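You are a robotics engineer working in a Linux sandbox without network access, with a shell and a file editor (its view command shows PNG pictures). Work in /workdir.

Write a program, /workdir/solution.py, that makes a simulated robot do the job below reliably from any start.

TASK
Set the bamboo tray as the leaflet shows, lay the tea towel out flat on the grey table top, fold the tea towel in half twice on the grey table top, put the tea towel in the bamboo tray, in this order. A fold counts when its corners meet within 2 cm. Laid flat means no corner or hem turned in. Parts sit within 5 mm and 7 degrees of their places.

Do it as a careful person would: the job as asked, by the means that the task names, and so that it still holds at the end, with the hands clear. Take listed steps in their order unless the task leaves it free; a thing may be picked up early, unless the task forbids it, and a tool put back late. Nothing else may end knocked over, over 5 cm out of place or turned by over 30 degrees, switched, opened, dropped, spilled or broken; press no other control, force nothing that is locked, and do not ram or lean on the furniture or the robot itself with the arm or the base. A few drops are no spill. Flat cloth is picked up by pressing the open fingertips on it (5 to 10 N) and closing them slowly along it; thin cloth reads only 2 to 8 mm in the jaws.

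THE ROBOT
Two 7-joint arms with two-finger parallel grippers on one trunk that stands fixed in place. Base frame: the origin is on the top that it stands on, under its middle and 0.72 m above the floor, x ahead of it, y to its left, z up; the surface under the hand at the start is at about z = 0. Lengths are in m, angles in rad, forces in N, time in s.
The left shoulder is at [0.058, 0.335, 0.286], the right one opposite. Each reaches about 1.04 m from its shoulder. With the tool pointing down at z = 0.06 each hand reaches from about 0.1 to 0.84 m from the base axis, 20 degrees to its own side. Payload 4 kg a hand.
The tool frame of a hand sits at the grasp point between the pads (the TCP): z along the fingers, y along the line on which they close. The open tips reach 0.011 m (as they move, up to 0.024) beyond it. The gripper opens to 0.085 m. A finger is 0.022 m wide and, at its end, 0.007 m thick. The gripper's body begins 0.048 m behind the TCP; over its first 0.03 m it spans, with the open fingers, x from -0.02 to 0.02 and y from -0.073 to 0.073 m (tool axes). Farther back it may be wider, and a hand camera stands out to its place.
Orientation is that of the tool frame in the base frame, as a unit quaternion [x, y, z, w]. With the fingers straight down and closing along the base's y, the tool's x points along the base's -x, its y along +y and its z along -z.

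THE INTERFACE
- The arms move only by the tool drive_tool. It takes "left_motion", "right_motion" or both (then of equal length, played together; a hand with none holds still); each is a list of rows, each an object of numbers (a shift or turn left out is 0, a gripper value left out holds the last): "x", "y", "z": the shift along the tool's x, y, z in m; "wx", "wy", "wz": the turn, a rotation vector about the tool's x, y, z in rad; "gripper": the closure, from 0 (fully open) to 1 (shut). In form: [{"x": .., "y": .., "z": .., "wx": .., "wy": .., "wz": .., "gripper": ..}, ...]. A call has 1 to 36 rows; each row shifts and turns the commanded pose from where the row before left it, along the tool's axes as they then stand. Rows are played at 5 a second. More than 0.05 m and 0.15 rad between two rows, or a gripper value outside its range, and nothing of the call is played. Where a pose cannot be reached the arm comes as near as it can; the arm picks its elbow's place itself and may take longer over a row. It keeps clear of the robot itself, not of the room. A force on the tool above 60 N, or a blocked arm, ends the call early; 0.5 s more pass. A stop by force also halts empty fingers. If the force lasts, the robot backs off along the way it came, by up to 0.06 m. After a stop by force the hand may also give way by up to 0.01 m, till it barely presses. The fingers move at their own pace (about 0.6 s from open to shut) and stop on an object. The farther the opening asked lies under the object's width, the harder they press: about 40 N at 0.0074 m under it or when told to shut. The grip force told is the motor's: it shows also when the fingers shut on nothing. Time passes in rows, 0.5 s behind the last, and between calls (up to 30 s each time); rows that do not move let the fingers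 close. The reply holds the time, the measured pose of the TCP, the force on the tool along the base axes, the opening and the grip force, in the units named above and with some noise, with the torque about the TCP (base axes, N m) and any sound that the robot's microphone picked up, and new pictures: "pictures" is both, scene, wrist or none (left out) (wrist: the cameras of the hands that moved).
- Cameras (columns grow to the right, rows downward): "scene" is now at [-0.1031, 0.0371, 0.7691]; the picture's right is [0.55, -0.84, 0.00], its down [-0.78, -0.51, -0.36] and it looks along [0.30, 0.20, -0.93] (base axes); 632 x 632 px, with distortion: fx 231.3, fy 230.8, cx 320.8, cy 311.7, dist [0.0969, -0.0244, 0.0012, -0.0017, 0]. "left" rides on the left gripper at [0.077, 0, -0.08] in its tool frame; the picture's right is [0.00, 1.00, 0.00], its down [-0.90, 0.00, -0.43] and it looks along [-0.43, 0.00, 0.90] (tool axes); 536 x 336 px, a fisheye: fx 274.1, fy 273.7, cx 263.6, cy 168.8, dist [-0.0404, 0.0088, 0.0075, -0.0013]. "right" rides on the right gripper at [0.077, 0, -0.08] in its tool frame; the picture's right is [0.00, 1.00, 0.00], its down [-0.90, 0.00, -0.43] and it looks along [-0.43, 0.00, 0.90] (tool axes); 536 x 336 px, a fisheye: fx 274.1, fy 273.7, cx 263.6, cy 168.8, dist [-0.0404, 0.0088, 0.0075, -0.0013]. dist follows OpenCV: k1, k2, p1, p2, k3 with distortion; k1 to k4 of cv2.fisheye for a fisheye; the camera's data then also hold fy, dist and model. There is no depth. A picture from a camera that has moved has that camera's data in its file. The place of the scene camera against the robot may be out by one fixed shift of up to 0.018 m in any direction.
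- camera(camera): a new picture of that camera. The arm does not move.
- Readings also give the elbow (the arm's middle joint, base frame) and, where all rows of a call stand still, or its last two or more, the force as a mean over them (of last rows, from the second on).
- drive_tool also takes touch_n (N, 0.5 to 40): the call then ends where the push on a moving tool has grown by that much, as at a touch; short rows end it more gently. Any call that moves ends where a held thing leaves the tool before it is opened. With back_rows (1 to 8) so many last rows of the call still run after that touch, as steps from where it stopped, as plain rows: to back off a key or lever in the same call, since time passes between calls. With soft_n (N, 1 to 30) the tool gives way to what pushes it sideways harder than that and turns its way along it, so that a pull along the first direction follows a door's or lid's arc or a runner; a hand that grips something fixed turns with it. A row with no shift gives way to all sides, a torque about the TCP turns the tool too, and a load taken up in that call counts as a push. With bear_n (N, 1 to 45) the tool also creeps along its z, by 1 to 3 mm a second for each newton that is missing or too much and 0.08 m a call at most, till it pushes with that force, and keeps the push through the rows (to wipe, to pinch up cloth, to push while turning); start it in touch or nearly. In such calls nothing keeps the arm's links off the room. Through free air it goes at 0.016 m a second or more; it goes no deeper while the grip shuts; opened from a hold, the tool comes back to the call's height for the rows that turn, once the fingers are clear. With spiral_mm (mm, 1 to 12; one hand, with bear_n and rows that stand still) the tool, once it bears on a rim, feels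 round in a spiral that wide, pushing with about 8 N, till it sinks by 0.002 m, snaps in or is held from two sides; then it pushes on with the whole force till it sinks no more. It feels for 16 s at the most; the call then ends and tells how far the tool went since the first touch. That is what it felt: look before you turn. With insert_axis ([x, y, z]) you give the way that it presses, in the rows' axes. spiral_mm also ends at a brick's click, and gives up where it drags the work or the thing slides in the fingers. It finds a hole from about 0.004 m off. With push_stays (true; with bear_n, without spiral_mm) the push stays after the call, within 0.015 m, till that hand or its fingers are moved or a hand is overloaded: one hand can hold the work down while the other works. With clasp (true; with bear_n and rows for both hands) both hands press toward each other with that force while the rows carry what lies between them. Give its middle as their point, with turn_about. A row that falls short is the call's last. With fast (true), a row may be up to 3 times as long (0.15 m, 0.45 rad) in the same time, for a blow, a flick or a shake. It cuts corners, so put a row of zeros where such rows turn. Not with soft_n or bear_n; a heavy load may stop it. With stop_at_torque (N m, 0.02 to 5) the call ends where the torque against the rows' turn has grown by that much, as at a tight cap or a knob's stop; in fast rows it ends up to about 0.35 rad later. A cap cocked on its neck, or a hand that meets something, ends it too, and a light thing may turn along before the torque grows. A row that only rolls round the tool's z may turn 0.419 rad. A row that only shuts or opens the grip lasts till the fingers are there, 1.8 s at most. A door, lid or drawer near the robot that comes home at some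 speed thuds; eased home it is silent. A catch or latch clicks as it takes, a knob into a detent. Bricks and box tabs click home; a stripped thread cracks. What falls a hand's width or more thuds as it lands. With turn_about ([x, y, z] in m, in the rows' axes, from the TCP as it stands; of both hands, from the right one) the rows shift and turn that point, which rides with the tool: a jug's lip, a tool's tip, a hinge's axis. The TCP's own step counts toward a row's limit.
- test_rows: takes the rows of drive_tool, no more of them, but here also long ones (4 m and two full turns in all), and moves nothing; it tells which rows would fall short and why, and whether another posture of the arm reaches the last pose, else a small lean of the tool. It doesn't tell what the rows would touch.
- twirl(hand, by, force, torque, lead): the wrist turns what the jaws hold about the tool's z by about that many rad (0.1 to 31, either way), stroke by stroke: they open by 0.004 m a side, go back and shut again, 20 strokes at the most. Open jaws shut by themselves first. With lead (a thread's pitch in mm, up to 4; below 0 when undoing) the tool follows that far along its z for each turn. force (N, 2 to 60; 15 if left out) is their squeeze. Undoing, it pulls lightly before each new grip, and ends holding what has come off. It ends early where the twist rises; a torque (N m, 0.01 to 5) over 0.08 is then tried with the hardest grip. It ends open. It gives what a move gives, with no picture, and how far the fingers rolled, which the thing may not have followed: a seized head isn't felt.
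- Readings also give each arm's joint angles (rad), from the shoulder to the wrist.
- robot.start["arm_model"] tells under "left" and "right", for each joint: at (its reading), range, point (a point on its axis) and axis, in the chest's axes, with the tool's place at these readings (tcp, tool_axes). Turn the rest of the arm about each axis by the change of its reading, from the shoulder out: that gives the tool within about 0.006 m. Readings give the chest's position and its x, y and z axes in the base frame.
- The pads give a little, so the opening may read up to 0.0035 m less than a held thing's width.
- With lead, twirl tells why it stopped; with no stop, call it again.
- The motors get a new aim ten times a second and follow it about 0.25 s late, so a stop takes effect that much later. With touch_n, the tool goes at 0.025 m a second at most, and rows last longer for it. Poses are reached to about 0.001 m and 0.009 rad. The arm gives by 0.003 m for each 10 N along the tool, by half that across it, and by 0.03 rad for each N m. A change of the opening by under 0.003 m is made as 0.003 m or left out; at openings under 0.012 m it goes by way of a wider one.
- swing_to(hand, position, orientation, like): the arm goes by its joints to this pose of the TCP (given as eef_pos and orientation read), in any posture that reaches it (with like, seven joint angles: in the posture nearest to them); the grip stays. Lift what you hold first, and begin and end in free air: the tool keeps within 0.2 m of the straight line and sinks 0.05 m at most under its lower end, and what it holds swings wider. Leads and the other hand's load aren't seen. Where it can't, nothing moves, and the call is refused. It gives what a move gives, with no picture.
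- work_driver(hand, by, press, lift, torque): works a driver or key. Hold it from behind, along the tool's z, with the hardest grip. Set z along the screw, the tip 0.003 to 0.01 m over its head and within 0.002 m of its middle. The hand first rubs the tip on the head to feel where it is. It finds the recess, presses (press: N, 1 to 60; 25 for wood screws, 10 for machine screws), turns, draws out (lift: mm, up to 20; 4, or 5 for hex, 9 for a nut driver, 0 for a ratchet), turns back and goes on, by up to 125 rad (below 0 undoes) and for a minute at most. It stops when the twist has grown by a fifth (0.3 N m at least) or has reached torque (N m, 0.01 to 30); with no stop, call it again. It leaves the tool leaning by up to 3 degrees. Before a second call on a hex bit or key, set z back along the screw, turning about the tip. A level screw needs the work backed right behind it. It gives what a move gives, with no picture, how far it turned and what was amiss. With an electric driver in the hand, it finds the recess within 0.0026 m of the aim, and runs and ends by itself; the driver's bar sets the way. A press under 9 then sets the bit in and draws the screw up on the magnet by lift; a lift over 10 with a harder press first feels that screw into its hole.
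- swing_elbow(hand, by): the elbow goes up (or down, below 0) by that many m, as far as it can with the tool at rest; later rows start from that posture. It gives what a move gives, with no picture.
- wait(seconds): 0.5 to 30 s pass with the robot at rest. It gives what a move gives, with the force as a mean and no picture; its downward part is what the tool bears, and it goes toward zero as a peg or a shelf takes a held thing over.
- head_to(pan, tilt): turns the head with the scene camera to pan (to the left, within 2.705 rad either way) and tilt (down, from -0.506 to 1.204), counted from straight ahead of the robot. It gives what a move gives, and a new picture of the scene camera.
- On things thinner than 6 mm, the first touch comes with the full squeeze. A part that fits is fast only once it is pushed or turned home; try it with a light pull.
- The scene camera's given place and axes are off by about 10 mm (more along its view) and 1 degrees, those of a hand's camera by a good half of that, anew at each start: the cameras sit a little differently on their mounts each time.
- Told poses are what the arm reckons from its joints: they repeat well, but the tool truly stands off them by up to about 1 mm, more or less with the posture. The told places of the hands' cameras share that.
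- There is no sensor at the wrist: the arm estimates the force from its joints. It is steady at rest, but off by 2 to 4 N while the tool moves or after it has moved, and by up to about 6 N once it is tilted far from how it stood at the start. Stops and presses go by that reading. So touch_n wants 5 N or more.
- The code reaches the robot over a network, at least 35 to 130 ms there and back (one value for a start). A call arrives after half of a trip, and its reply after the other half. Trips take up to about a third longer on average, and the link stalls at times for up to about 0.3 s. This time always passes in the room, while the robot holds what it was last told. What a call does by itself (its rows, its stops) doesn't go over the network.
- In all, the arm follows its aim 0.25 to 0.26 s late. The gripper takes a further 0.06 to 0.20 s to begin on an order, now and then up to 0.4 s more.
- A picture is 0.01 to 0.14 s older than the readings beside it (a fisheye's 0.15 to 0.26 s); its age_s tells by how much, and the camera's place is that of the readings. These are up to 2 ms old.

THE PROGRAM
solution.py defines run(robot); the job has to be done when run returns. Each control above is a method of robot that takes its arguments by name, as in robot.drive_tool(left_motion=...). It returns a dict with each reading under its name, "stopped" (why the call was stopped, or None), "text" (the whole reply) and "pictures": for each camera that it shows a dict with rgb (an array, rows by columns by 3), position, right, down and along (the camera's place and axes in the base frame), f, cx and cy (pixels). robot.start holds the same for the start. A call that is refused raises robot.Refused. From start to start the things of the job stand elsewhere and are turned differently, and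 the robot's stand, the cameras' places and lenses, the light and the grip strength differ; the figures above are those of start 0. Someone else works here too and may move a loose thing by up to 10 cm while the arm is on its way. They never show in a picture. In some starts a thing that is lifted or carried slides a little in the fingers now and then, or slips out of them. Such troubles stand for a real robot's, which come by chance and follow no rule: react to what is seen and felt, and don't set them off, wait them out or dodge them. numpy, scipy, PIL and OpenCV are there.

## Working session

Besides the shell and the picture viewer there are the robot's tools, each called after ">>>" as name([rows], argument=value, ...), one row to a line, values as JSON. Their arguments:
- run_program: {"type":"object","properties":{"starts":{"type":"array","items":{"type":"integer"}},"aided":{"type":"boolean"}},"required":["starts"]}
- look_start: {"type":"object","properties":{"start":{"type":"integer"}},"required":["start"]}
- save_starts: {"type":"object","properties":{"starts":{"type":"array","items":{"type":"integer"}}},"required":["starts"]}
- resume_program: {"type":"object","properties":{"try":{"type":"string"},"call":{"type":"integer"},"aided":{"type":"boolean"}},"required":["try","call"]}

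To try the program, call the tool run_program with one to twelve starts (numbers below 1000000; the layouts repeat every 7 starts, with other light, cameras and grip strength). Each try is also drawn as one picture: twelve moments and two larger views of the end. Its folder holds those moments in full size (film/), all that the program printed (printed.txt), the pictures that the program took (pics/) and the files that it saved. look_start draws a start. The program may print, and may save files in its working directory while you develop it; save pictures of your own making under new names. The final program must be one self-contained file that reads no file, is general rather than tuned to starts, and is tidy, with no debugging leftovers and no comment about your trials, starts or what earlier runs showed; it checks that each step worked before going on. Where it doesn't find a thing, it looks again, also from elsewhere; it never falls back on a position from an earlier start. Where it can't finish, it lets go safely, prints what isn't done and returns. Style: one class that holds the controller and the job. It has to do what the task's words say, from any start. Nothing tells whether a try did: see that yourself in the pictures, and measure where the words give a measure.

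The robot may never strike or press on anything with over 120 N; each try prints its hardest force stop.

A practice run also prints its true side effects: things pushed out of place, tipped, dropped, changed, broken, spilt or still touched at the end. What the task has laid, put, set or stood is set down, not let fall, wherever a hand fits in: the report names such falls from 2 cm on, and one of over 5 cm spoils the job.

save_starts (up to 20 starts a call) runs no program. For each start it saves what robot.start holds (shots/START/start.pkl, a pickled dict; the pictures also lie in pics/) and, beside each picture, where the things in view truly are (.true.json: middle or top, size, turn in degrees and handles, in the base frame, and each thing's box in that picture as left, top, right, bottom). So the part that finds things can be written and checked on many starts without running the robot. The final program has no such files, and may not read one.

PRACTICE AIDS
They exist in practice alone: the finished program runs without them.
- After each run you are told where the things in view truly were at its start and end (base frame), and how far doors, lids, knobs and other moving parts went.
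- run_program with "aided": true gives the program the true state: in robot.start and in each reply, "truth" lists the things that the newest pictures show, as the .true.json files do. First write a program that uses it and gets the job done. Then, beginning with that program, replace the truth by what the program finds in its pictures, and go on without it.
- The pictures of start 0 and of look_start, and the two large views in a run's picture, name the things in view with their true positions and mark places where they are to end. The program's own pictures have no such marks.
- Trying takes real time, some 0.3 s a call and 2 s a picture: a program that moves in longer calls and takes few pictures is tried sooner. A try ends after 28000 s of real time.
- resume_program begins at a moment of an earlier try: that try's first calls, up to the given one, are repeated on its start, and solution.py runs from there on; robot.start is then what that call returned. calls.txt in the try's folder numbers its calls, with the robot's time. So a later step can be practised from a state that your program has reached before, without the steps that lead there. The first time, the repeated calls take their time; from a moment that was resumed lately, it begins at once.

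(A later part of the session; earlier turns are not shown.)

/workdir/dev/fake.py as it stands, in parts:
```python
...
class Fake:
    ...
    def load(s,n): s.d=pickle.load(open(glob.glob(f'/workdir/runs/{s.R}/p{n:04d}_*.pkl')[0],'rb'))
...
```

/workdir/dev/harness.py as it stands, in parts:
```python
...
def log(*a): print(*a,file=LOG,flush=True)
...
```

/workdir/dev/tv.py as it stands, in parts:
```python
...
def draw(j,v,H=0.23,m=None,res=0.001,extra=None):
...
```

```bash
cd /workdir; cat > dev/x.sh <<'EOF'
#!/bin/bash
cd /workdir; for d in runs/$1*_start${2:-}*; do echo "== ${d: -8}"; grep -E "NOTE (X|REP|grips|span|draw|felt)|REFUSED" $d/log.txt | grep -v "REP FLAT" | sed -E 's/NOTE (X |REP )?//; s/grips .* \[.*\] ([-0-9]+)[.0-9]* 0\.([0-9]{2}).*/g\1:\2/; s/span 0\.([0-9]{2}).*/s\1/; s/draw.*/draw/; s/shut [0-9]+ 0?//' | tr '\n' ' ' | tr -d ',' | sed -E 's/ (open|iron|FOLD|IRON|STOW)/\n  \1/g'; echo; done
EOF
dev/x.sh 056; RES=0.0026 python3 dev/ts.py 7 056_start74 056_start75 056_start76 056_start77 056_start78 056_start79
```

```text
== _start74
draw .55 a20l34 g69:38 s42 .58 a35l48 g81:27 s28 .84 a20l48 g3:31 s32
  open 283 0*2/1/z12 1:5/0/z1 2:-1/1/z1 3*13/-0/z10 seen 5 RW
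  iron 291 0*2/1/z11 1:4/0/z1 2:-1/1/z1 3*4/0/z9 seen 5 RW
  FOLD1 307 01:6/6|12 23:-4/-8|13 z [12 4 1 11] 0.51 0.014 draw .41 a20l48 g44:35 s43 .49 a20l34 g8:25 s28
  open 355 0:-3/-2/z1 1*-1/-1/z1 2*14/6/z24 3:13/-6/z18 seen 7 W a20l34 g-3:31 s32
  open 372 0:5/10/z1 1*0/-2/z1 2*2/-0/z9 3:9/-0/z15 seen 19 W a35l34 g10:29 s29
  open 389 0*2/4/z7 1:2/-1/z9 2:1/0/z1 3*9/3/z8 seen 11 RW
  FOLD1 405 01:4/-8|9 23:-10/14|17 z [1 1 6 7] 0.51 0.017 draw .48 a20l48 g61:31 s31
  open 436 0*-1/-13/z14 1:3/-3/z1 2:3/1/z7 3*17/-1/z9 seen 16 RW
  iron 444 0*-2/-10/z14 1:3/-0/z1 2:3/1/z8 3*18/-2/z9 seen 16 RW a35l34 g-5:31 s31
  open 461 0:1/4/z1 1*15/-12/z17 2*1/1/z4 3:9/4/z1 seen 28 RW
  iron 469 0:-0/2/z1 1*12/-5/z17 2*1/1/z4 3:7/5/z1 seen 16 W a20l34 g4:32 s33
  open 486 0*10/-12/z19 1:3/-1/z1 2:2/0/z9 3*18/-2/z9 seen 20 RW
  iron 494 0*8/-10/z19 1:3/-1/z1 2:1/1/z9 3*16/-3/z9 seen 19 RW a35l34 g-2:31 s31 
== _start75
draw .51 a20l48 g60:37 .52 a20l48 g43:18 .52 a35l34 g41:16 .52 a35l34 draw .46 a35l34 g43:34 s38 .55 a35l34 g94:21 .53 a35l48 g89:21 s21 .8 a35l34 g97:28 s30 .84 a20l48 g0:24 s24 .77 a35l34 g1:27 s27 .89 a35l34 draw .3 a20l34 draw .59 a35l34 g65:38 s43 .54 a20l34 g107:23 s24 .92 a35l48 g100:29 .92 a20l48 g99:30 s30 .79 a35l34 g4:24 s24 
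== _start76
draw .54 a20l34 g72:37 s42 .57 a20l48 g-7:24 s24 .88 a35l34 g84:29 s30 .9 a20l48 g7:26 s27 .81 a35l48 g-5:25 s27 .79 a20l48 draw .44 a20l48 g74:25 s30 .57 a20l34 g35:20 s20 .61 a20l34 g9:20 s20 .55 a20l34 draw .34 a35l34 draw .46 a20l34 g113:17 s17 .73 a20l34 g94:31 s32
  open 429 0*-2/-9/z8 1:3/0/z1 2:3/4/z5 3*3/-1/z1 seen 5 RW
  FOLD1 445 01:2/11|12 23:-7/-7|10 z [10 6 1 1] 0.51 0.014 draw 
== _start77
draw .53 a35l34 g64:39 s43 .52 a20l48 g77:30 s32 .84 a35l34 g7:30 s30
  open 267 0*0/-4/z3 1:-0/-3/z1 2:0/1/z1 3*16/-1/z15 seen 10 RW
  iron 275 0*1/-3/z2 1:1/-4/z1 2:-1/-0/z1 3*6/-0/z15 seen 3 RW
  FOLD1over 290 01:15/-2|16 23:-8/-2|8 z [7 3 1 1] 0.52 0.019 draw .42 a35l34 g46:29 s31 .42 a20l48 g-5:28 s29 .44 a20l48 g3:28 s29 .41 a35l34 g5:27 s28 .43 a35l34 g3:26 s27 .42 a20l48 g4:29 s29 .41 a20l48 draw .43 a35l48 g98:22 s23 .47 a20l34 g-0:25 s33 .52 a35l34 g-1:34 s34 
== _start78
draw .54 a35l48 g64:39 s43 .58 a35l34 g79:27 s28 .91 a20l48 g11:32 s33
  open 284 0*0/-6/z12 1:2/-3/z2 2:4/1/z4 3*0/-3/z1 seen 3 RW
  FOLD1over 299 01:20/-3|20 23:-8/-1|9 z [1 3 6 1] 0.51 0.018 draw .59 a35l34 g47:22 s21 .41 a35l48 g15:20 s22 .47 a20l34 g7:24 .48 a20l48 draw .26 a20l34 draw .37 a35l34 g71:19 .38 a35l48 g69:22 s24 .76 a35l34 g16:28 s29
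  open 433 0*-1/-4/z7 1:-2/-2/z1 2:3/2/z1 3*7/-1/z4 seen 6 RW
  FOLD1 449 01:5/18|19 23:-6/-15|17 z [5 1 2 6] 0.51 0.017 draw .46 a35l48 g47:37 s42 
== _start79
draw .52 a35l34 g60:38 s43 .55 a20l48 g13:30 s31 .44 a20l34 g0:31 s33 .7 a20l34 g-13:19 .7 a20l34 draw .48 a20l34 g74:35 .48 a35l34 g40:22 .48 a20l48 draw .47 a35l34 g35:33 s38 .54 a20l34 g-4:22 s23
  open 363 0:-2/-3/z9 1:0/-0/z1 2*-1/-2/z3 3*2/2/z8 seen 2 W a20l34 g93:31 s32
  open 380 0*-0/-4/z9 1:1/1/z1 2:-1/-5/z2 3*6/2/z13 seen 6 RW
  FOLD1 396 01:1/9|11 23:-2/-11|11 z [10 4 11 14] 0.51 0.014 draw .4 a20l48 g66:22 s23 .86 a20l48 g94:29 s30 .86 a20l48 g8:25 s25 .74 a35l34 g9:22 s24 
== _start80
draw .55 a35l48 g64:39 s43 .59 a20l34 g80:31 s31
  open 250 0:-2/2/z1 1*8/-2/z16 2*5/9/z15 3:1/1/z5 seen 4 RW
  FOLD1over 265 01:14/4|15 23:-18/-9|21 z [1 1 1 6] 0.51 0.016 draw .43 a20l34 g71:34 s38 .52 a35l34 g85:21 s21
  open 313 0*19/11/z24 1*4/-6/z15 2:8/-11/z1 3:1/-0/z1 seen 16 W a35l48 g98:28 span 0.3 0.0022 0.0022 .84 a20l34 g7:32 s32
  open 347 0:-0/0/z6 1*-2/-2/z1 2*18/17/z1 3:-1/-1/z1 seen 12 RW a35l34 g-3:29 s30
  open 364 0*-2/5/z6 1:-2/3/z2 2:14/-8/z18 3*17/-9/z19 seen 18 W a20l48 g-3:29 s29
  open 381 0:-4/-2/z1 1*7/7/z1 2*6/4/z1 3:4/-1/z2 seen 19 RW
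  FOLD1 397 01:5/-25|25 23:-22/21|33 z [5 5 1 14] 0.53 0.016 draw .41 a35l48 g47:36 s41 .58 a20l48 g8:30 s29 .42 a35l34 g-2:32 s32 
== _start81
draw .55 a20l48 g46:37 s43 .55 a20l48 g12:28 s28 .41 a20l48 g-17:30 s35 .54 a35l48 g49:33 s37 .76 a35l48 g-13:20 s20 .86 a35l48 g-5:20 s20
  open 315 0:0/-3/z7 1:7/-6/z1 2*-1/4/z9 3*12/1/z14 seen 29 W a35l48 g97:28 s28
  open 332 0*-1/2/z5 1:7/0/z1 2:4/-2/z9 3*13/1/z14 seen 15 RW
  iron 340 0*-1/1/z5 1:7/0/z1 2:3/-2/z9 3*4/1/z12 seen 8 RW
  FOLD1 356 01:8/26|27 23:-57/-21|62 z [4 2 1 12] 0.53 0.028 draw .46 a35l48 g70:37 s41 .45 a20l48 g-2:19 s19 .66 a35l48 g77:18 s18 .6 a35l48 draw .26 a35l48 draw .41 a20l48 g68:26 s27 
== _start82
draw .56 a35l48 g67:38 s43 .6 a35l34 g93:30 s31
  open 250 0:-2/1/z1 1*3/-1/z12 2*4/3/z10 3:2/0/z2 seen 8 RW
  FOLD1 266 01:-1/11|16 23:3/-10|12 z [1 12 7 1] 0.51 0.019 draw .49 a35l34 g45:25 s27 .85 a20l34 g7:29 s29
  open 314 0*36/38/z27 1:-1/-2/z4 2:7/-4/z3 3*8/-3/z14 seen 29 RW
  iron 322 0*19/22/z32 1:-6/-5/z4 2:4/-4/z2 3*5/-2/z13 seen 29 R a20l48 g3:31 s30 .89 a20l34 g4:31 s33
  open 356 0*4/7/z14 1:3/1/z1 2:2/-3/z1 3*9/-6/z17 seen 21 RW
  FOLD1 372 01:6/-2|16 23:7/6|22 z [19 4 4 24] 0.52 0.024 draw .42 a20l48 g44:22 s22 .56 a35l34 g13:23 s27 .85 a20l48 g4:29 s29
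  open 438 0*-4/6/z6 1:14/-1/z10 2:3/-3/z3 3*10/-10/z18 seen 19 RW
  iron 446 0*-3/5/z6 1:2/-0/z10 2:2/-4/z2 3*10/-9/z18 seen 19 RW
  FOLD1over 461 01:-18/-2|20 23:5/-1|6 z [1 11 4 1] 0.52 0.019 draw 
== _start83
draw .44 a35l34 g66:39 s43 .57 a35l48 g77:29 s31 .89 a20l34 g4:31 s32
  open 267 0*0/-7/z12 1:1/-1/z1 2:2/0/z1 3*1/-1/z2 seen 3 RW
  FOLD1 283 01:6/12|17 23:-8/-8|11 z [12 1 4 5] 0.51 0.015 draw .28 a35l34 g52:20 s19 .35 a35l34 g0:24 s26 .42 a35l48 g1:30 s32 .39 a20l48 draw .39 a35l48 g3:22 s27 .62 a35l34 g-13:28 .6 a20l48 g-4:28 s30 .88 a35l48 g4:31 s31
  open 424 0*13/-18/z17 1:0/-2/z1 2:-1/2/z1 3*1/-3/z4 seen 19 RW
  iron 432 0*3/-7/z13 1:1/-3/z1 2:-1/2/z1 3*1/-2/z4 seen 19 RW
  FOLD1 448 01:-4/11|13 23:-13/-16|20 z [16 9 3 5] 0.52 0.017 draw .35 a20l34 g57:27 s29 
== _start84
draw .57 a20l48 g49:38 s40 .54 a35l34 g79:28 s29
  open 263 0:-1/3/z1 1*3/-1/z12 2*7/6/z12 3:3/-1/z4 seen 13 RW
  FOLD1 279 01:-4/11|16 23:4/-8|11 z [1 11 7 1] 0.52 0.02 draw .58 a35l34 g53:36 .58 a35l34 g63:30 s35 .6 a35l48 g20:30 s32 .83 a35l34 g5:29 s29
  open 354 0:-2/-3/z1 1*-2/-7/z1 2*16/18/z1 3:1/-0/z2 seen 11 RW a20l34 g3:32 s32
  open 371 0*0/5/z13 1:1/3/z8 2:4/-1/z9 3*6/-4/z17 seen 21 RW
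  FOLD1 387 01:0/-14|17 23:2/9|19 z [10 1 1 18] 0.51 0.019 draw .35 a35l48 g48:34 s39 .52 a35l34 g0:22 s24
  open 435 0:6/6/z1 1:7/0/z13 2*7/-1/z14 3*28/-0/z25 seen 16 W a35l34 g92:26 s27 .89 a35l48 g-10:31 s33 
== _start85
draw .54 a20l48 g62:38 s43 .57 a20l34 g77:31 s31 .88 a20l34 g9:32 s33
  open 266 0*2/-3/z1 1:2/-0/z1 2:4/-2/z1 3*3/-5/z1 seen 2 RW
  FOLD1over 281 01:13/-2|15 23:-11/-4|12 z [9 3 2 1] 0.51 0.018 draw .53 a20l48 g18:33 s36 .73 a35l34 g21:28 s28 .82 a20l34 g11:31 s31 .78 a20l48 g8:30 s30 .86 a35l34 g-6:29 s29
  open 379 0*-1/2/z2 1:2/-0/z14 2:6/-5/z1 3*16/-8/z19 seen 18 RW
  iron 387 0*-1/2/z1 1:2/1/z15 2:4/-7/z1 3*10/-5/z18 seen 29 W a35l34 g0:27 s27
  open 404 0:9/6/z19 1*-1/-3/z1 2*3/1/z7 3:4/0/z1 seen 19 W a35l34 g12:29 s30 .89 a20l48 g7:31 s32
  open 438 0:1/-2/z8 1*-3/-4/z1 2*4/1/z12 3:3/0/z1 seen 4 RW
  FOLD1 454 01:-9/-12|15 23:3/7|10 z [1 1 14 8] 0.52 0.018 draw .46 a35l48 g41:34 s41 
```

View /workdir/v/a.png

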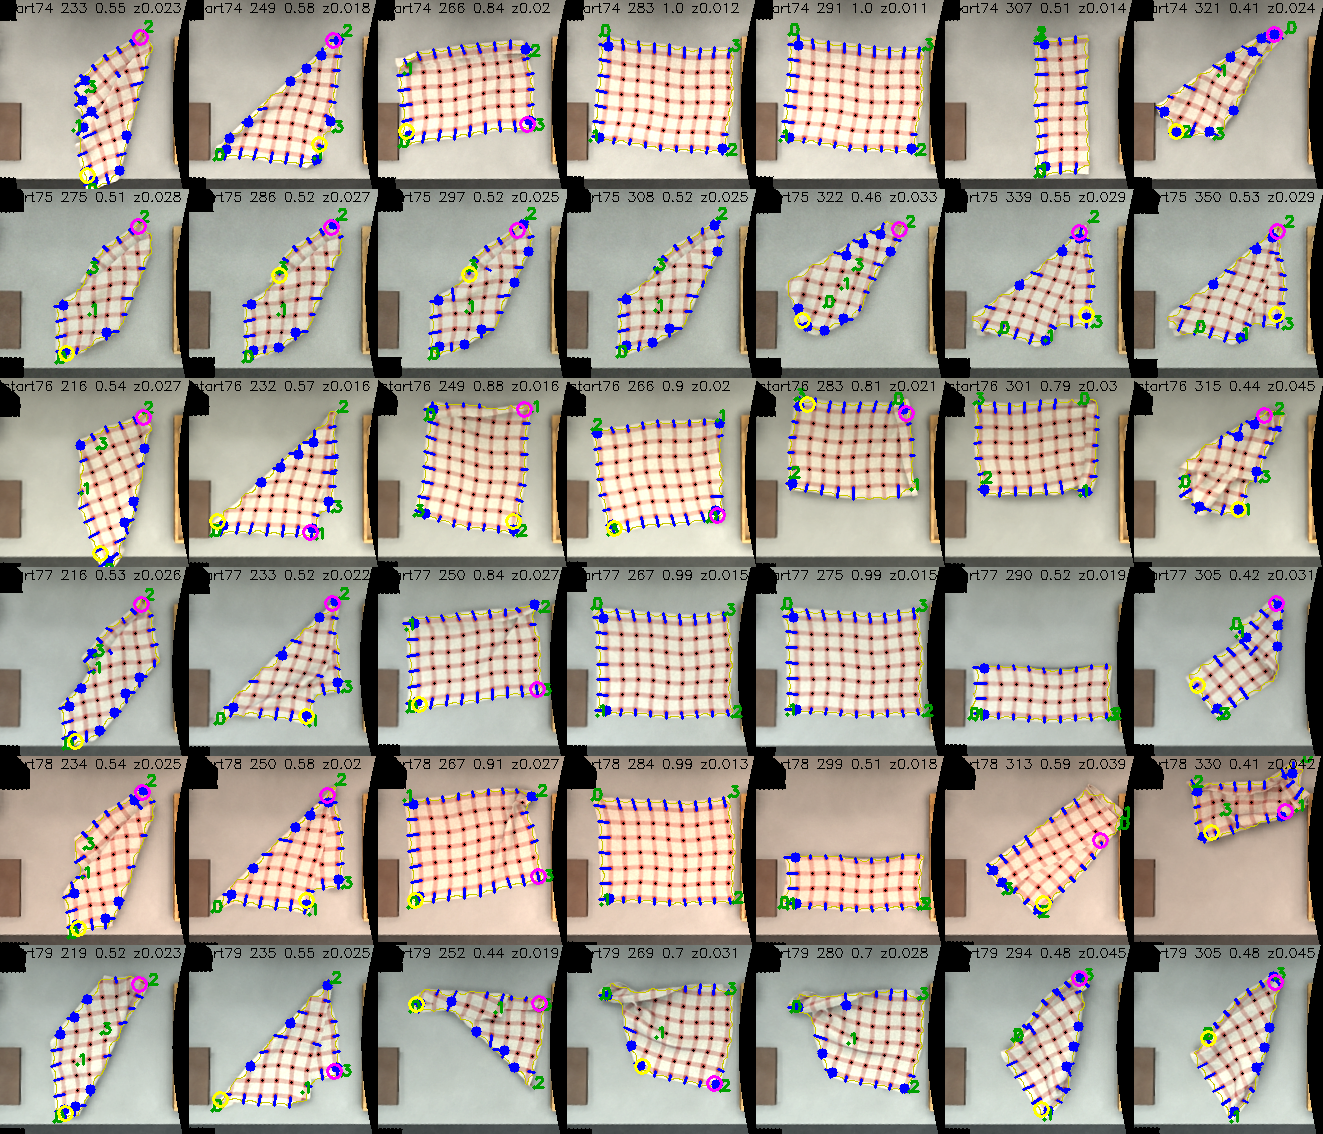

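```bash
cd /workdir; grep -n -i -E "60 N|above 60|blocked|force limit" runs/056_start82/log.txt | cut -c1-420; grep -E "stopped" runs/056_start82/log.txt | grep -v touch_n | cut -c1-400 | head; python3 - <<'EOF'
import pickle,glob,numpy as np
last=None
for f in sorted(glob.glob('runs/056_start79/p0*.pkl')):
    d=pickle.load(open(f,'rb'))
    for t in d['truth'] or []:
        if t['name']=='tasting bowl':
            m=t.get('middle')
            if last is None or np.abs(np.subtract(m,last)).max()>0.0015: print(f,m); last=m
EOF
for s in 74 75 76 77 78 79 80 81 82 83 84 85; do grep -c "held thing left" runs/056_start$s/log.txt; done | tr '\n' ' '
```

```text
358:303 drive_tool t626/1092 {'touch_n': 5} l[0.3973, -0.0484, 0.3904] w0.0024 F[-1.9, 2.2, 0.0] q[-1.3, 0.3, -2.0, 1.7, 0.3, 1.6, 0.9] r[0.1819, -0.2652, 0.3896] w0.0029 F[1.6, 0.6, -1.2] q[0.2, 0.2, -0.7, 1.4, 0.1, 1.6, 0.6] stopped in row 4 (left hand): the force on the tool passed its limit at 60 N (the readings are from after the stop); the commanded pose is now the mea
runs/056_start79/p0002_scene.pkl None
runs/056_start79/p0006_right.pkl None
runs/056_start79/p0009_right.pkl None
runs/056_start79/p0012_right.pkl None
runs/056_start79/p0015_right.pkl None
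runs/056_start79/p0018_right.pkl None
runs/056_start79/p0021_right.pkl None
runs/056_start79/p0025_left.pkl None
runs/056_start79/p0028_left.pkl None
runs/056_start79/p0031_left.pkl None
runs/056_start79/p0034_left.pkl None
runs/056_start79/p0037_left.pkl None
runs/056_start79/p0040_left.pkl None
runs/056_start79/p0043_left.pkl None
runs/056_start79/p0046_left.pkl None
runs/056_start79/p0049_left.pkl None
runs/056_start79/p0052_left.pkl None
runs/056_start79/p0056_left.pkl None
runs/056_start79/p0063_left.pkl None
runs/056_start79/p0070_left.pkl None
runs/056_start79/p0073_left.pkl None
runs/056_start79/p0077_left.pkl None
runs/056_start79/p0084_left.pkl None
runs/056_start79/p0091_left.pkl None
runs/056_start79/p0094_left.pkl None
runs/056_start79/p0098_left.pkl None
runs/056_start79/p0105_left.pkl None
runs/056_start79/p0112_left.pkl None
runs/056_start79/p0115_left.pkl None
runs/056_start79/p0119_left.pkl None
runs/056_start79/p0126_left.pkl None
runs/056_start79/p0134_left.pkl None
runs/056_start79/p0137_left.pkl None
runs/056_start79/p0141_left.pkl None
runs/056_start79/p0148_left.pkl None
runs/056_start79/p0156_left.pkl None
runs/056_start79/p0159_left.pkl None
runs/056_start79/p0163_left.pkl None
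runs/056_start79/p0170_left.pkl None
runs/056_start79/p0178_left.pkl None
runs/056_start79/p0181_left.pkl None
runs/056_start79/p0185_right.pkl None
runs/056_start79/p0188_right.pkl None
runs/056_start79/p0191_right.pkl None
runs/056_start79/p0199_right.pkl None
runs/056_start79/p0205_left.pkl None
runs/056_start79/p0219_right.pkl None
runs/056_start79/p0235_right.pkl None
runs/056_start79/p0252_right.pkl None
runs/056_start79/p0269_right.pkl None
runs/056_start79/p0280_right.pkl None
runs/056_start79/p0294_right.pkl None
runs/056_start79/p0305_right.pkl None
runs/056_start79/p0316_right.pkl None
runs/056_start79/p0330_right.pkl None
runs/056_start79/p0346_right.pkl None
runs/056_start79/p0363_right.pkl None
runs/056_start79/p0380_right.pkl None
runs/056_start79/p0396_right.pkl None
runs/056_start79/p0410_right.pkl None
runs/056_start79/p0427_right.pkl None
runs/056_start79/p0444_right.pkl None
runs/056_start79/p0461_right.pkl None
0 0 0 1 0 2 0 1 0 1 0 0 
```

```bash
cd /workdir; sed -n 352,364p runs/056_start82/log.txt | cut -c1-260; python3 - <<'EOF'
import pickle,glob,numpy as np
d=pickle.load(open('runs/056_start79/p0219_right.pkl','rb')); print([t for t in d['truth'] if t['name']=='tasting bowl'], [t for t in d['truth'] if t['name']=='tea towel'])
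for R in sorted(glob.glob('runs/056_*')):
  last={}
  for f in sorted(glob.glob(R+'/p0*.pkl')):
    d=pickle.load(open(f,'rb'))
    if int(f.split('/p')[-1][:4])<182: continue
    for t in d['truth'] or []:
        if t['name'] in('tasting bowl','china lid'):
            m=t['middle_xyz'] if 'middle_xyz' in t else [v for k,v in t.items() if 'mid' in k or 'cent' in k or 'pos' in k][0]
            if t['name'] in last and np.abs(np.subtract(m,last[t['name']])).max()>0.0015 and last[t['name']][1]>0.3: print(f,t['name'],last[t['name']],m)
            last[t['name']]=m
EOF
```

```text
NOTE grips 0.3543 [0.3238, 0.1337] 7.712 0.2976
298 drive_tool t611/1036  l[0.4703, -0.2061, 0.0368] w0.0376 F[-0.7, 2.3, 1.1] q[-0.3, 1.0, -1.0, 1.8, 1.1, 1.0, 1.0] r[0.1754, -0.2473, 0.0372] w0.0384 F[1.0, -0.1, 1.5] q[0.6, 0.6, -0.4, 2.1, 0.5, 0.5, -0.4] 
299 drive_tool t612/1038 {'touch_n': 5} l[0.471, -0.2084, 0.0263] w0.0376 F[-0.2, 1.2, 2.1] q[-0.3, 1.0, -1.0, 1.8, 1.1, 1.0, 1.0] r[0.1765, -0.2473, 0.0264] w0.0384 F[-0.6, -0.5, -1.2] q[0.6, 0.7, -0.3, 2.1, 0.5, 0.4, -0.4] 
300 drive_tool t621/1066 {'bear_n': 8} l[0.4715, -0.2089, 0.0255] w0.0029 F[-0.6, 1.1, 7.3] q[-0.3, 1.0, -1.0, 1.8, 1.1, 1.0, 1.0] r[0.1783, -0.2464, 0.0255] w0.0029 F[0.1, -0.1, 6.9] q[0.6, 0.7, -0.3, 2.1, 0.5, 0.4, -0.4] 
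301 drive_tool t621/1070  l[0.471, -0.2084, 0.0294] w0.0024 F[0.5, 1.3, 1.5] q[-0.3, 1.0, -1.0, 1.8, 1.1, 1.0, 1.0] r[0.177, -0.2473, 0.0298] w0.0029 F[1.5, 0.1, -0.5] q[0.6, 0.7, -0.3, 2.1, 0.5, 0.4, -0.4] 
302 drive_tool t625/1087  l[0.3959, -0.0511, 0.3903] w0.0024 F[0.3, -0.8, 0.7] q[-1.3, 0.3, -2.0, 1.7, 0.3, 1.6, 0.9] r[0.1843, -0.2627, 0.3904] w0.0029 F[0.8, 1.3, -0.6] q[0.2, 0.2, -0.7, 1.4, 0.1, 1.6, 0.6] 
303 drive_tool t626/1092 {'touch_n': 5} l[0.3973, -0.0484, 0.3904] w0.0024 F[-1.9, 2.2, 0.0] q[-1.3, 0.3, -2.0, 1.7, 0.3, 1.6, 0.9] r[0.1819, -0.2652, 0.3896] w0.0029 F[1.6, 0.6, -1.2] q[0.2, 0.2, -0.7, 1.4, 0.1, 1.6, 0.6] stopped in row 4 (left hand): the for
NOTE span 0.2996 0.0024 0.0029
304 drive_tool t635/1124  l[0.4535, -0.1339, 0.1083] w0.0019 F[0.8, -1.4, 1.7] q[-0.5, 0.8, -1.2, 2.0, 0.9, 1.0, 1.2] r[0.1546, -0.1332, 0.109] w0.0029 F[1.1, -0.1, 0.0] q[0.8, 0.5, -0.5, 2.0, 0.3, 0.7, -0.7] 
305 drive_tool t637/1130  l[0.4535, -0.0413, 0.0337] w0.0024 F[-0.6, -0.7, 4.9] q[-0.6, 0.9, -1.1, 2.3, 1.3, 0.8, 0.9] r[0.155, -0.0396, 0.0344] w0.0029 F[0.5, 0.6, 1.7] q[1.1, 0.7, -0.4, 1.9, 0.5, 0.6, -1.0] 
306 drive_tool t639/1137  l[0.4544, -0.0413, 0.0336] w0.0304 F[0.7, 0.2, 0.4] q[-0.6, 0.9, -1.1, 2.3, 1.3, 0.8, 0.9] r[0.1549, -0.0395, 0.0346] w0.03 F[0.0, 0.5, 1.8] q[1.1, 0.7, -0.4, 1.9, 0.5, 0.6, -1.0] 
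307 drive_tool t640/1141  l[0.4532, -0.0088, 0.0345] w0.0304 F[0.7, 0.3, 1.7] q[-0.7, 0.8, -1.1, 2.4, 1.3, 0.7, 0.9] r[0.1551, -0.007, 0.0353] w0.03 F[2.1, -0.1, -0.1] q[1.2, 0.7, -0.4, 1.9, 0.4, 0.6, -1.0] 
308 drive_tool t642/1147 {'bear_n': 8} l[0.4531, -0.0091, 0.0273] w0.0304 F[0.0, -0.3, 2.6] q[-0.6, 0.8, -1.0, 2.4, 1.3, 0.7, 0.9] r[0.1554, -0.0069, 0.0249] w0.03 F[-1.3, -1.2, 8.4] q[1.2, 0.8, -0.4, 1.9, 0.4, 0.6, -1.1] 
[{'name': 'tasting bowl', 'centre': [0.472, 0.408, 0.032], 'size': [0.058, 0.057, 0.042], 'yaw': 65.0, 'tilt': 20, 'foot_top_z': [0.0, 0.065]}] [{'name': 'tea towel', 'centre': [0.312, 0.104, 0.007], 'corners': [[0.421, -0.05, 0.013], [0.308, 0.314, 0.001], [0.215, 0.248, 0.011], [0.387, -0.11, 0.002]], 'top_z': 0.023, 'own_corners': [[0.387, -0.11, 0.002], [0.325, 0.037, 0.001], [0.308, 0.314, 0.001], [0.312, 0.137, 0.011]], 'lies_open': 0.52}]
runs/056_start75/p0462_right.pkl china lid [0.413, 0.351, 0.086] [0.414, 0.353, 0.086]
runs/056_start83/p0233_right.pkl china lid [0.412, 0.353, 0.086] [0.412, 0.358, 0.086]
```

```bash
cd /workdir; python3 - <<'EOF'
import pickle,glob,numpy as np
for R,nm in (('runs/056_start79','tasting bowl'),('runs/056_start83','china lid')):
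  last=None
  for f in sorted(glob.glob(R+'/p0*.pkl')):
    d=pickle.load(open(f,'rb'))
    for t in d['truth'] or []:
        if t['name']==nm:
            m=np.r_[t['centre'],t.get('tilt',0)/1000]
            if last is None or np.abs(m-last).max()>0.0015: print(f,m); last=m
EOF
grep -n -E "bowl" runs/056_start79/log.txt | cut -c1-150;  sed -n '/^119 /,/^137 /p' runs/056_start79/log.txt | cut -c1-200; sed -n '/^216 /,/^233 /p' runs/056_start83/log.txt | cut -c1-130
```

```text
runs/056_start79/p0002_scene.pkl [ 0.328 -0.033  0.027  0.   ]
runs/056_start79/p0126_left.pkl [0.523 0.341 0.064 0.   ]
runs/056_start79/p0134_left.pkl [0.47  0.408 0.033 0.02 ]
runs/056_start79/p0156_left.pkl [0.472 0.408 0.032 0.02 ]
runs/056_start83/p0002_scene.pkl [0.391 0.006 0.021 0.   ]
runs/056_start83/p0105_left.pkl [0.465 0.287 0.113 0.   ]
runs/056_start83/p0112_left.pkl [0.412 0.353 0.086 0.   ]
runs/056_start83/p0233_right.pkl [0.412 0.358 0.086 0.   ]
57:NOTE find bowl 0.3196 0.3297 -0.0344 0.006
139:NOTE near bowl [-0.0005, 0.0008] 0.4692
147:NOTE well bowl [-0.0002, 0.0] 0.5702
150:NOTE short bowl 0.0119
152:NOTE short bowl 0.0048 stopped in row 2 (left hand): it sank and bears again, or is held from two sides; the commanded pose is now the measured on
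161:NOTE near bowl [0.0037, 0.0015] 0.3054
119 camera left
NOTE near bowl [-0.0005, 0.0008] 0.4692
120 drive_tool t180/225  l[0.2093, -0.257, 0.0982] w0.0808 F[-0.9, -0.8, -0.3] q[0.7, 0.6, -0.3, 1.8, 0.2, 0.8, -1.4] 
121 drive_tool t182/227 {'touch_n': 7} l[0.2089, -0.2563, 0.0491] w0.0808 F[-0.7, -0.3, 1.6] q[0.8, 0.7, -0.3, 1.8, 0.3, 0.7, -1.5] 
122 drive_tool t185/231  l[0.209, -0.2562, 0.0493] w0.0571 F[-0.7, -0.3, 1.7] q[0.8, 0.7, -0.3, 1.8, 0.3, 0.7, -1.5] 
123 drive_tool t186/233  l[0.2092, -0.2563, 0.1416] w0.0571 F[-0.3, -1.2, -1.3] q[0.7, 0.6, -0.3, 1.7, 0.2, 0.9, -1.4] 
124 drive_tool t190/238  l[0.6121, -0.1293, 0.0862] w0.0571 F[-1.4, -1.1, -1.8] q[-0.1, 0.6, -0.1, 1.8, 0.1, 0.8, -0.9] 
125 wait t191/240 {'seconds': 0.5} 
126 camera left
NOTE well bowl [-0.0002, 0.0] 0.5702
127 drive_tool t193/245  l[0.6215, -0.0444, 0.0754] w0.0571 F[0.2, -0.1, -0.7] q[-0.3, 0.6, -0.1, 1.9, 0.1, 0.6, -0.7] 
128 drive_tool t196/250 {'touch_n': 5} l[0.6212, -0.0445, 0.0612] w0.0571 F[-1.6, 0.8, 0.2] q[-0.3, 0.6, -0.1, 1.9, 0.1, 0.6, -0.7] stopped in row 10 (left hand): the force on the tool changed by as m
NOTE short bowl 0.0119
129 drive_tool t201/260 {'bear_n': 8, 'spiral_mm': 3} l[0.6281, -0.0427, 0.0541] w0.0569 F[-1.4, 0.2, 0.4] q[-0.3, 0.6, -0.1, 1.9, 0.1, 0.6, -0.7] stopped in row 2 (left hand): it sank and bears again
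NOTE short bowl 0.0048 stopped in row 2 (left hand): it sank and bears again, or is held from two sides; the commanded pose is now the measured one
130 drive_tool t203/262  l[0.628, -0.0431, 0.054] w0.0772 F[-1.4, -0.2, 0.5] q[-0.3, 0.6, -0.1, 1.9, 0.1, 0.6, -0.7] 
131 drive_tool t204/263  l[0.6278, -0.0428, 0.1355] w0.0772 F[0.4, -0.5, -0.3] q[-0.3, 0.5, -0.1, 1.8, 0.1, 0.8, -0.7] 
132 drive_tool t206/264  l[0.6104, -0.0438, 0.1346] w0.0852 F[-0.2, 0.7, 0.2] q[-0.3, 0.5, -0.1, 1.9, 0.1, 0.8, -0.7] 
133 wait t207/265 {'seconds': 0.5} 
134 camera left
135 drive_tool t209/267  l[0.6367, -0.1435, 0.2209] w0.0852 F[-0.2, -0.3, -0.9] q[-0.3, 0.6, -0.5, 1.5, 0.3, 1.2, 0.2] 
136 wait t210/268 {'seconds': 0.5} 
137 camera left
216 camera right towel [[0.233, -0.375, 0.001], [0.276, -0.168, 0.001], [0.431, 0.022, 0.001], [0.304, -0.122, 0.001]] 0.44 0.024
NOTE X shut 216 0.44
NOTE X a35l34
NOTE grips 0.3939 [0.3423, 0.1902] 66.7184 0.3939
217 drive_tool t356/456  l[0.4203, 0.0106, 0.0376] w0.0381 F[-0.6, 0.7, -0.4] q[0.1, 0.5, -0.2, 2.5, 0.7, 0.3, 0.2] r[0.2653, -0.3
218 drive_tool t357/458 {'touch_n': 5} l[0.4204, 0.0105, 0.0263] w0.0381 F[0.3, -0.6, 0.4] q[0.1, 0.6, -0.2, 2.5, 0.8, 0.3, 0.2] r
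219 drive_tool t365/481 {'bear_n': 8} l[0.4213, 0.0103, 0.027] w0.0027 F[-0.8, -2.0, 5.8] q[0.1, 0.6, -0.2, 2.5, 0.8, 0.3, 0.2] r[
220 drive_tool t366/483  l[0.4206, 0.011, 0.0331] w0.0024 F[-0.4, 0.1, -0.1] q[0.1, 0.5, -0.2, 2.5, 0.8, 0.3, 0.2] r[0.2648, -0.35
221 drive_tool t369/494  l[0.4285, -0.016, 0.3897] w0.0027 F[-0.7, -0.5, -0.6] q[-0.7, -0.2, -0.6, 1.7, -0.1, 1.6, 1.6] r[0.1517, 
222 drive_tool t372/504 {'touch_n': 5} l[0.4459, -0.001, 0.3895] w0.0027 F[-1.9, -2.1, -1.0] q[-0.7, -0.2, -0.6, 1.7, -0.1, 1.6, 1
NOTE span 0.4338 0.0027 0.0024
223 drive_tool t379/530  l[0.4433, -0.0022, 0.0349] w0.0027 F[-0.4, -1.5, -0.2] q[-0.2, 0.5, -0.3, 2.5, 0.7, 0.2, 0.7] r[0.1367, -
224 drive_tool t381/535  l[0.4433, -0.0019, 0.035] w0.0297 F[-0.2, -0.4, -0.8] q[-0.2, 0.5, -0.3, 2.5, 0.7, 0.2, 0.7] r[0.136, -0.
225 drive_tool t385/547  l[0.4224, 0.0191, 0.0348] w0.0297 F[-0.2, -0.2, -0.7] q[-0.8, 1.2, -1.5, 2.5, 1.4, 1.2, -0.2] r[0.1143, -
226 drive_tool t386/549 {'bear_n': 8} l[0.4231, 0.0181, 0.0304] w0.0297 F[0.2, -1.2, 1.2] q[-0.8, 1.2, -1.5, 2.5, 1.4, 1.2, -0.2] 
227 drive_tool t387/551  l[0.4195, 0.0213, 0.0845] w0.0297 F[-1.2, -0.3, -0.8] q[-0.7, 1.0, -1.6, 2.5, 1.2, 1.3, -0.2] r[0.1135, -
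228 drive_tool t392/555  l[0.6807, -0.0199, 0.3296] w0.0853 F[-0.4, 0.3, 0.0] q[-1.0, 0.7, -1.3, 1.3, 0.6, 1.6, -1.0] 
229 swing_to t397/560  l[0.6799, -0.0211, 0.3303] w0.0853 F[-0.2, 0.3, 0.3] q[-0.3, 0.4, 0.0, 1.3, 0.0, 1.4, -0.5] 
230 drive_tool t398/561  r[0.1129, -0.284, 0.1507] w0.0305 F[-0.5, 0.9, 1.0] q[0.1, 0.3, -0.8, 2.2, 0.3, 0.8, 0.4] 
231 drive_tool t400/563  r[0.3503, -0.1595, 0.3587] w0.0853 F[0.2, -0.5, 1.6] q[0.8, 0.7, -0.5, 0.8, 0.3, 1.7, -0.4] 
232 wait t401/564 {'seconds': 0.5} 
233 camera right towel [[0.127, -0.324, 0.007], [0.355, -0.314, 0.002], [0.436, 0.021, 0.002], [0.45, -0.22, 0.005]] 0.57 0.016
```

```bash
cd /workdir; for d in runs/054* runs/055*; do awk '/NOTE felt/{f=NR} f&&NR==f+2{for(i=1;i<=NF;i++) if($i~/^w0/) printf "%s ",$i}' $d/log.txt; done; echo; grep -h "NOTE span" runs/056_start77/log.txt runs/056_start83/log.txt| cut -c11- | tr '\n' ';'; echo; grep -h "NOTE short" runs/05[1-6]*/log.txt | awk '{printf "%s %.1f\n",$3,$4*1000}' | sort -k1,1 -k2,2n | awk '{a[$1]=a[$1]" "$2} END{for(k in a){n=split(a[k],b," "); print k,n,b[1],b[2],b[3],"..",b[int(n/2)],"..",b[n-5],b[n-4],b[n-3],b[n-2],b[n-1],b[n]}}'
python3 - <<'EOF'
import glob,re,numpy as np,collections
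D=collections.defaultdict(list)
for R in sorted(glob.glob('runs/05[1-6]*')):
    L=open(R+'/log.txt').read().split('\n')
    for i,l in enumerate(L):
        m=re.match(r'NOTE near (\w+) \[(.*), (.*)\] (.*)',l)
        if m and 'w0.085' in L[i-3] and '0.22' in L[i-3]: D[m[1]].append((round(1e3*np.hypot(float(m[2]),float(m[3])),1),round(float(m[4]),2)))
for k,v in D.items(): print(k,len(v),sorted(v)[-6:],sorted(s for _,s in v)[:4])
# missed pinches
for R in sorted(glob.glob('runs/056*')):
    L=open(R+'/log.txt').read().split('\n'); out=[]
    for i,l in enumerate(L):
        if l.startswith('NOTE grips') and not L[i+7].startswith('NOTE span'): out.append((L[i+4].split()[0],re.findall(r' w(0[.0-9]*)',L[i+3]),re.findall(r' w(0[.0-9]*)',L[i+4]),re.findall(r', (0\.0\d+)\] w',L[i+3])))
    if out: print(R[-2:],out)
EOF
```

```text
w0.0329 w0.003 w0.0037 w0.0027 w0.0032 w0.0019 w0.0125 w0.0024 w0.036 w0.0023 w0.0043 w0.0023 w0.0067 w0.0025 w0.004 w0.0024 w0.0032 w0.0027 w0.0043 w0.0029 w0.0345 
0.4325 0.0033 0.0024;0.3261 0.0029 0.0024;0.3086 0.0024 0.0024;0.3102 0.0029 0.0064;0.2947 0.0024 0.0029;0.2994 0.0033 0.0029;0.2804 0.0035 0.0024;0.2714 0.0035 0.0024;0.2966 0.0035 0.0029;0.2362 0.002 0.0029;0.3394 0.0024 0.0035;0.3487 0.0024 0.0024;0.4338 0.0027 0.0024;0.3113 0.0024 0.0024;0.3248 0.0019 0.0027;0.1934 0.0035 0.0041;0.2627 0.0024 0.0032;0.3235 0.0032 0.0019;0.276 0.0024 0.0019;0.3073 0.0024 0.0024;0.313 0.0019 0.0024;0.2909 0.0043 0.0027;
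jar 73 -0.4 -0.3 -0.2 .. 0.1 .. 10.5 10.5 10.6 10.7 11.0 11.3
lid 58 -0.8 -0.6 -0.5 .. 0.0 .. 0.2 0.3 0.3 0.3 0.4 2.3
infuser 59 -0.7 -0.5 -0.5 .. 0.1 .. 1.5 1.8 2.1 2.8 7.2 39.1
timer 62 -0.5 -0.5 -0.5 .. 0.0 .. 2.5 10.8 11.1 11.2 11.5 11.8
cup 60 -0.3 -0.3 -0.2 .. 0.1 .. 0.4 0.5 0.6 0.7 6.8 7.3
bowl 61 -3.0 -0.4 -0.2 .. 0.0 .. 0.3 0.4 4.8 7.7 11.9 21.2
cup 20 [(np.float64(1.0), 0.51), (np.float64(1.2), 0.54), (np.float64(1.3), 0.5), (np.float64(1.3), 0.52), (np.float64(1.6), 0.45), (np.float64(1.7), 0.46)] [0.45, 0.46, 0.47, 0.47]
lid 25 [(np.float64(2.3), 0.47), (np.float64(2.3), 0.49), (np.float64(2.8), 0.5), (np.float64(2.9), 0.53), (np.float64(3.0), 0.55), (np.float64(3.8), 0.52)] [0.47, 0.48, 0.49, 0.5]
jar 32 [(np.float64(1.4), 0.43), (np.float64(1.4), 0.43), (np.float64(1.5), 0.45), (np.float64(1.6), 0.46), (np.float64(1.7), 0.45), (np.float64(1.7), 0.47)] [0.43, 0.43, 0.43, 0.44]
infuser 22 [(np.float64(1.5), 0.34), (np.float64(1.7), 0.33), (np.float64(1.8), 0.3), (np.float64(1.8), 0.36), (np.float64(1.9), 0.33), (np.float64(2.3), 0.36)] [0.28, 0.29, 0.29, 0.29]
timer 30 [(np.float64(2.0), 0.51), (np.float64(2.1), 0.5), (np.float64(2.2), 0.51), (np.float64(2.3), 0.5), (np.float64(2.4), 0.47), (np.float64(2.6), 0.51)] [0.46, 0.47, 0.47, 0.48]
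bowl 21 [(np.float64(1.5), 0.36), (np.float64(1.5), 0.36), (np.float64(1.6), 0.33), (np.float64(1.6), 0.36), (np.float64(1.9), 0.38), (np.float64(4.0), 0.31)] [0.31, 0.33, 0.34, 0.35]
75 [('279', ['0.0', '0.0022'], ['0.0', '0.0022'], ['0.0266', '0.0255']), ('290', ['0.0029', '0.0'], ['0.0025', '0.0'], ['0.0261', '0.0274']), ('301', ['0.0025', '0.0011'], ['0.0025', '0.0007'], ['0.0257', '0.0275']), ('343', ['0.0011', '0.0025'], ['0.0011', '0.0025'], ['0.0266', '0.0255']), ('483', ['0.0', '0.0022'], ['0.0', '0.0022'], ['0.0273', '0.0251'])]
78 [('351', ['0.0', '0.0073'], ['0.0', '0.0023'], ['0.0263', '0.026']), ('391', ['0.0', '0.0023'], ['0.0', '0.0023'], ['0.0269', '0.0261'])]
79 [('273', ['0.0024', '0.0016'], ['0.0024', '0.0004'], ['0.0255', '0.0264']), ('298', ['0.0012', '0.0019'], ['0.0012', '0.0019'], ['0.027', '0.0257']), ('309', ['0.0024', '0.0008'], ['0.0019', '0.0'], ['0.0267', '0.0273'])]
83 [('383', ['0.0019', '0.0'], ['0.0019', '0.0'], ['0.0258', '0.0266'])]
84 [('297', ['0.0016', '0.0'], ['0.0016', '0.0'], ['0.0269', '0.0252'])]
```

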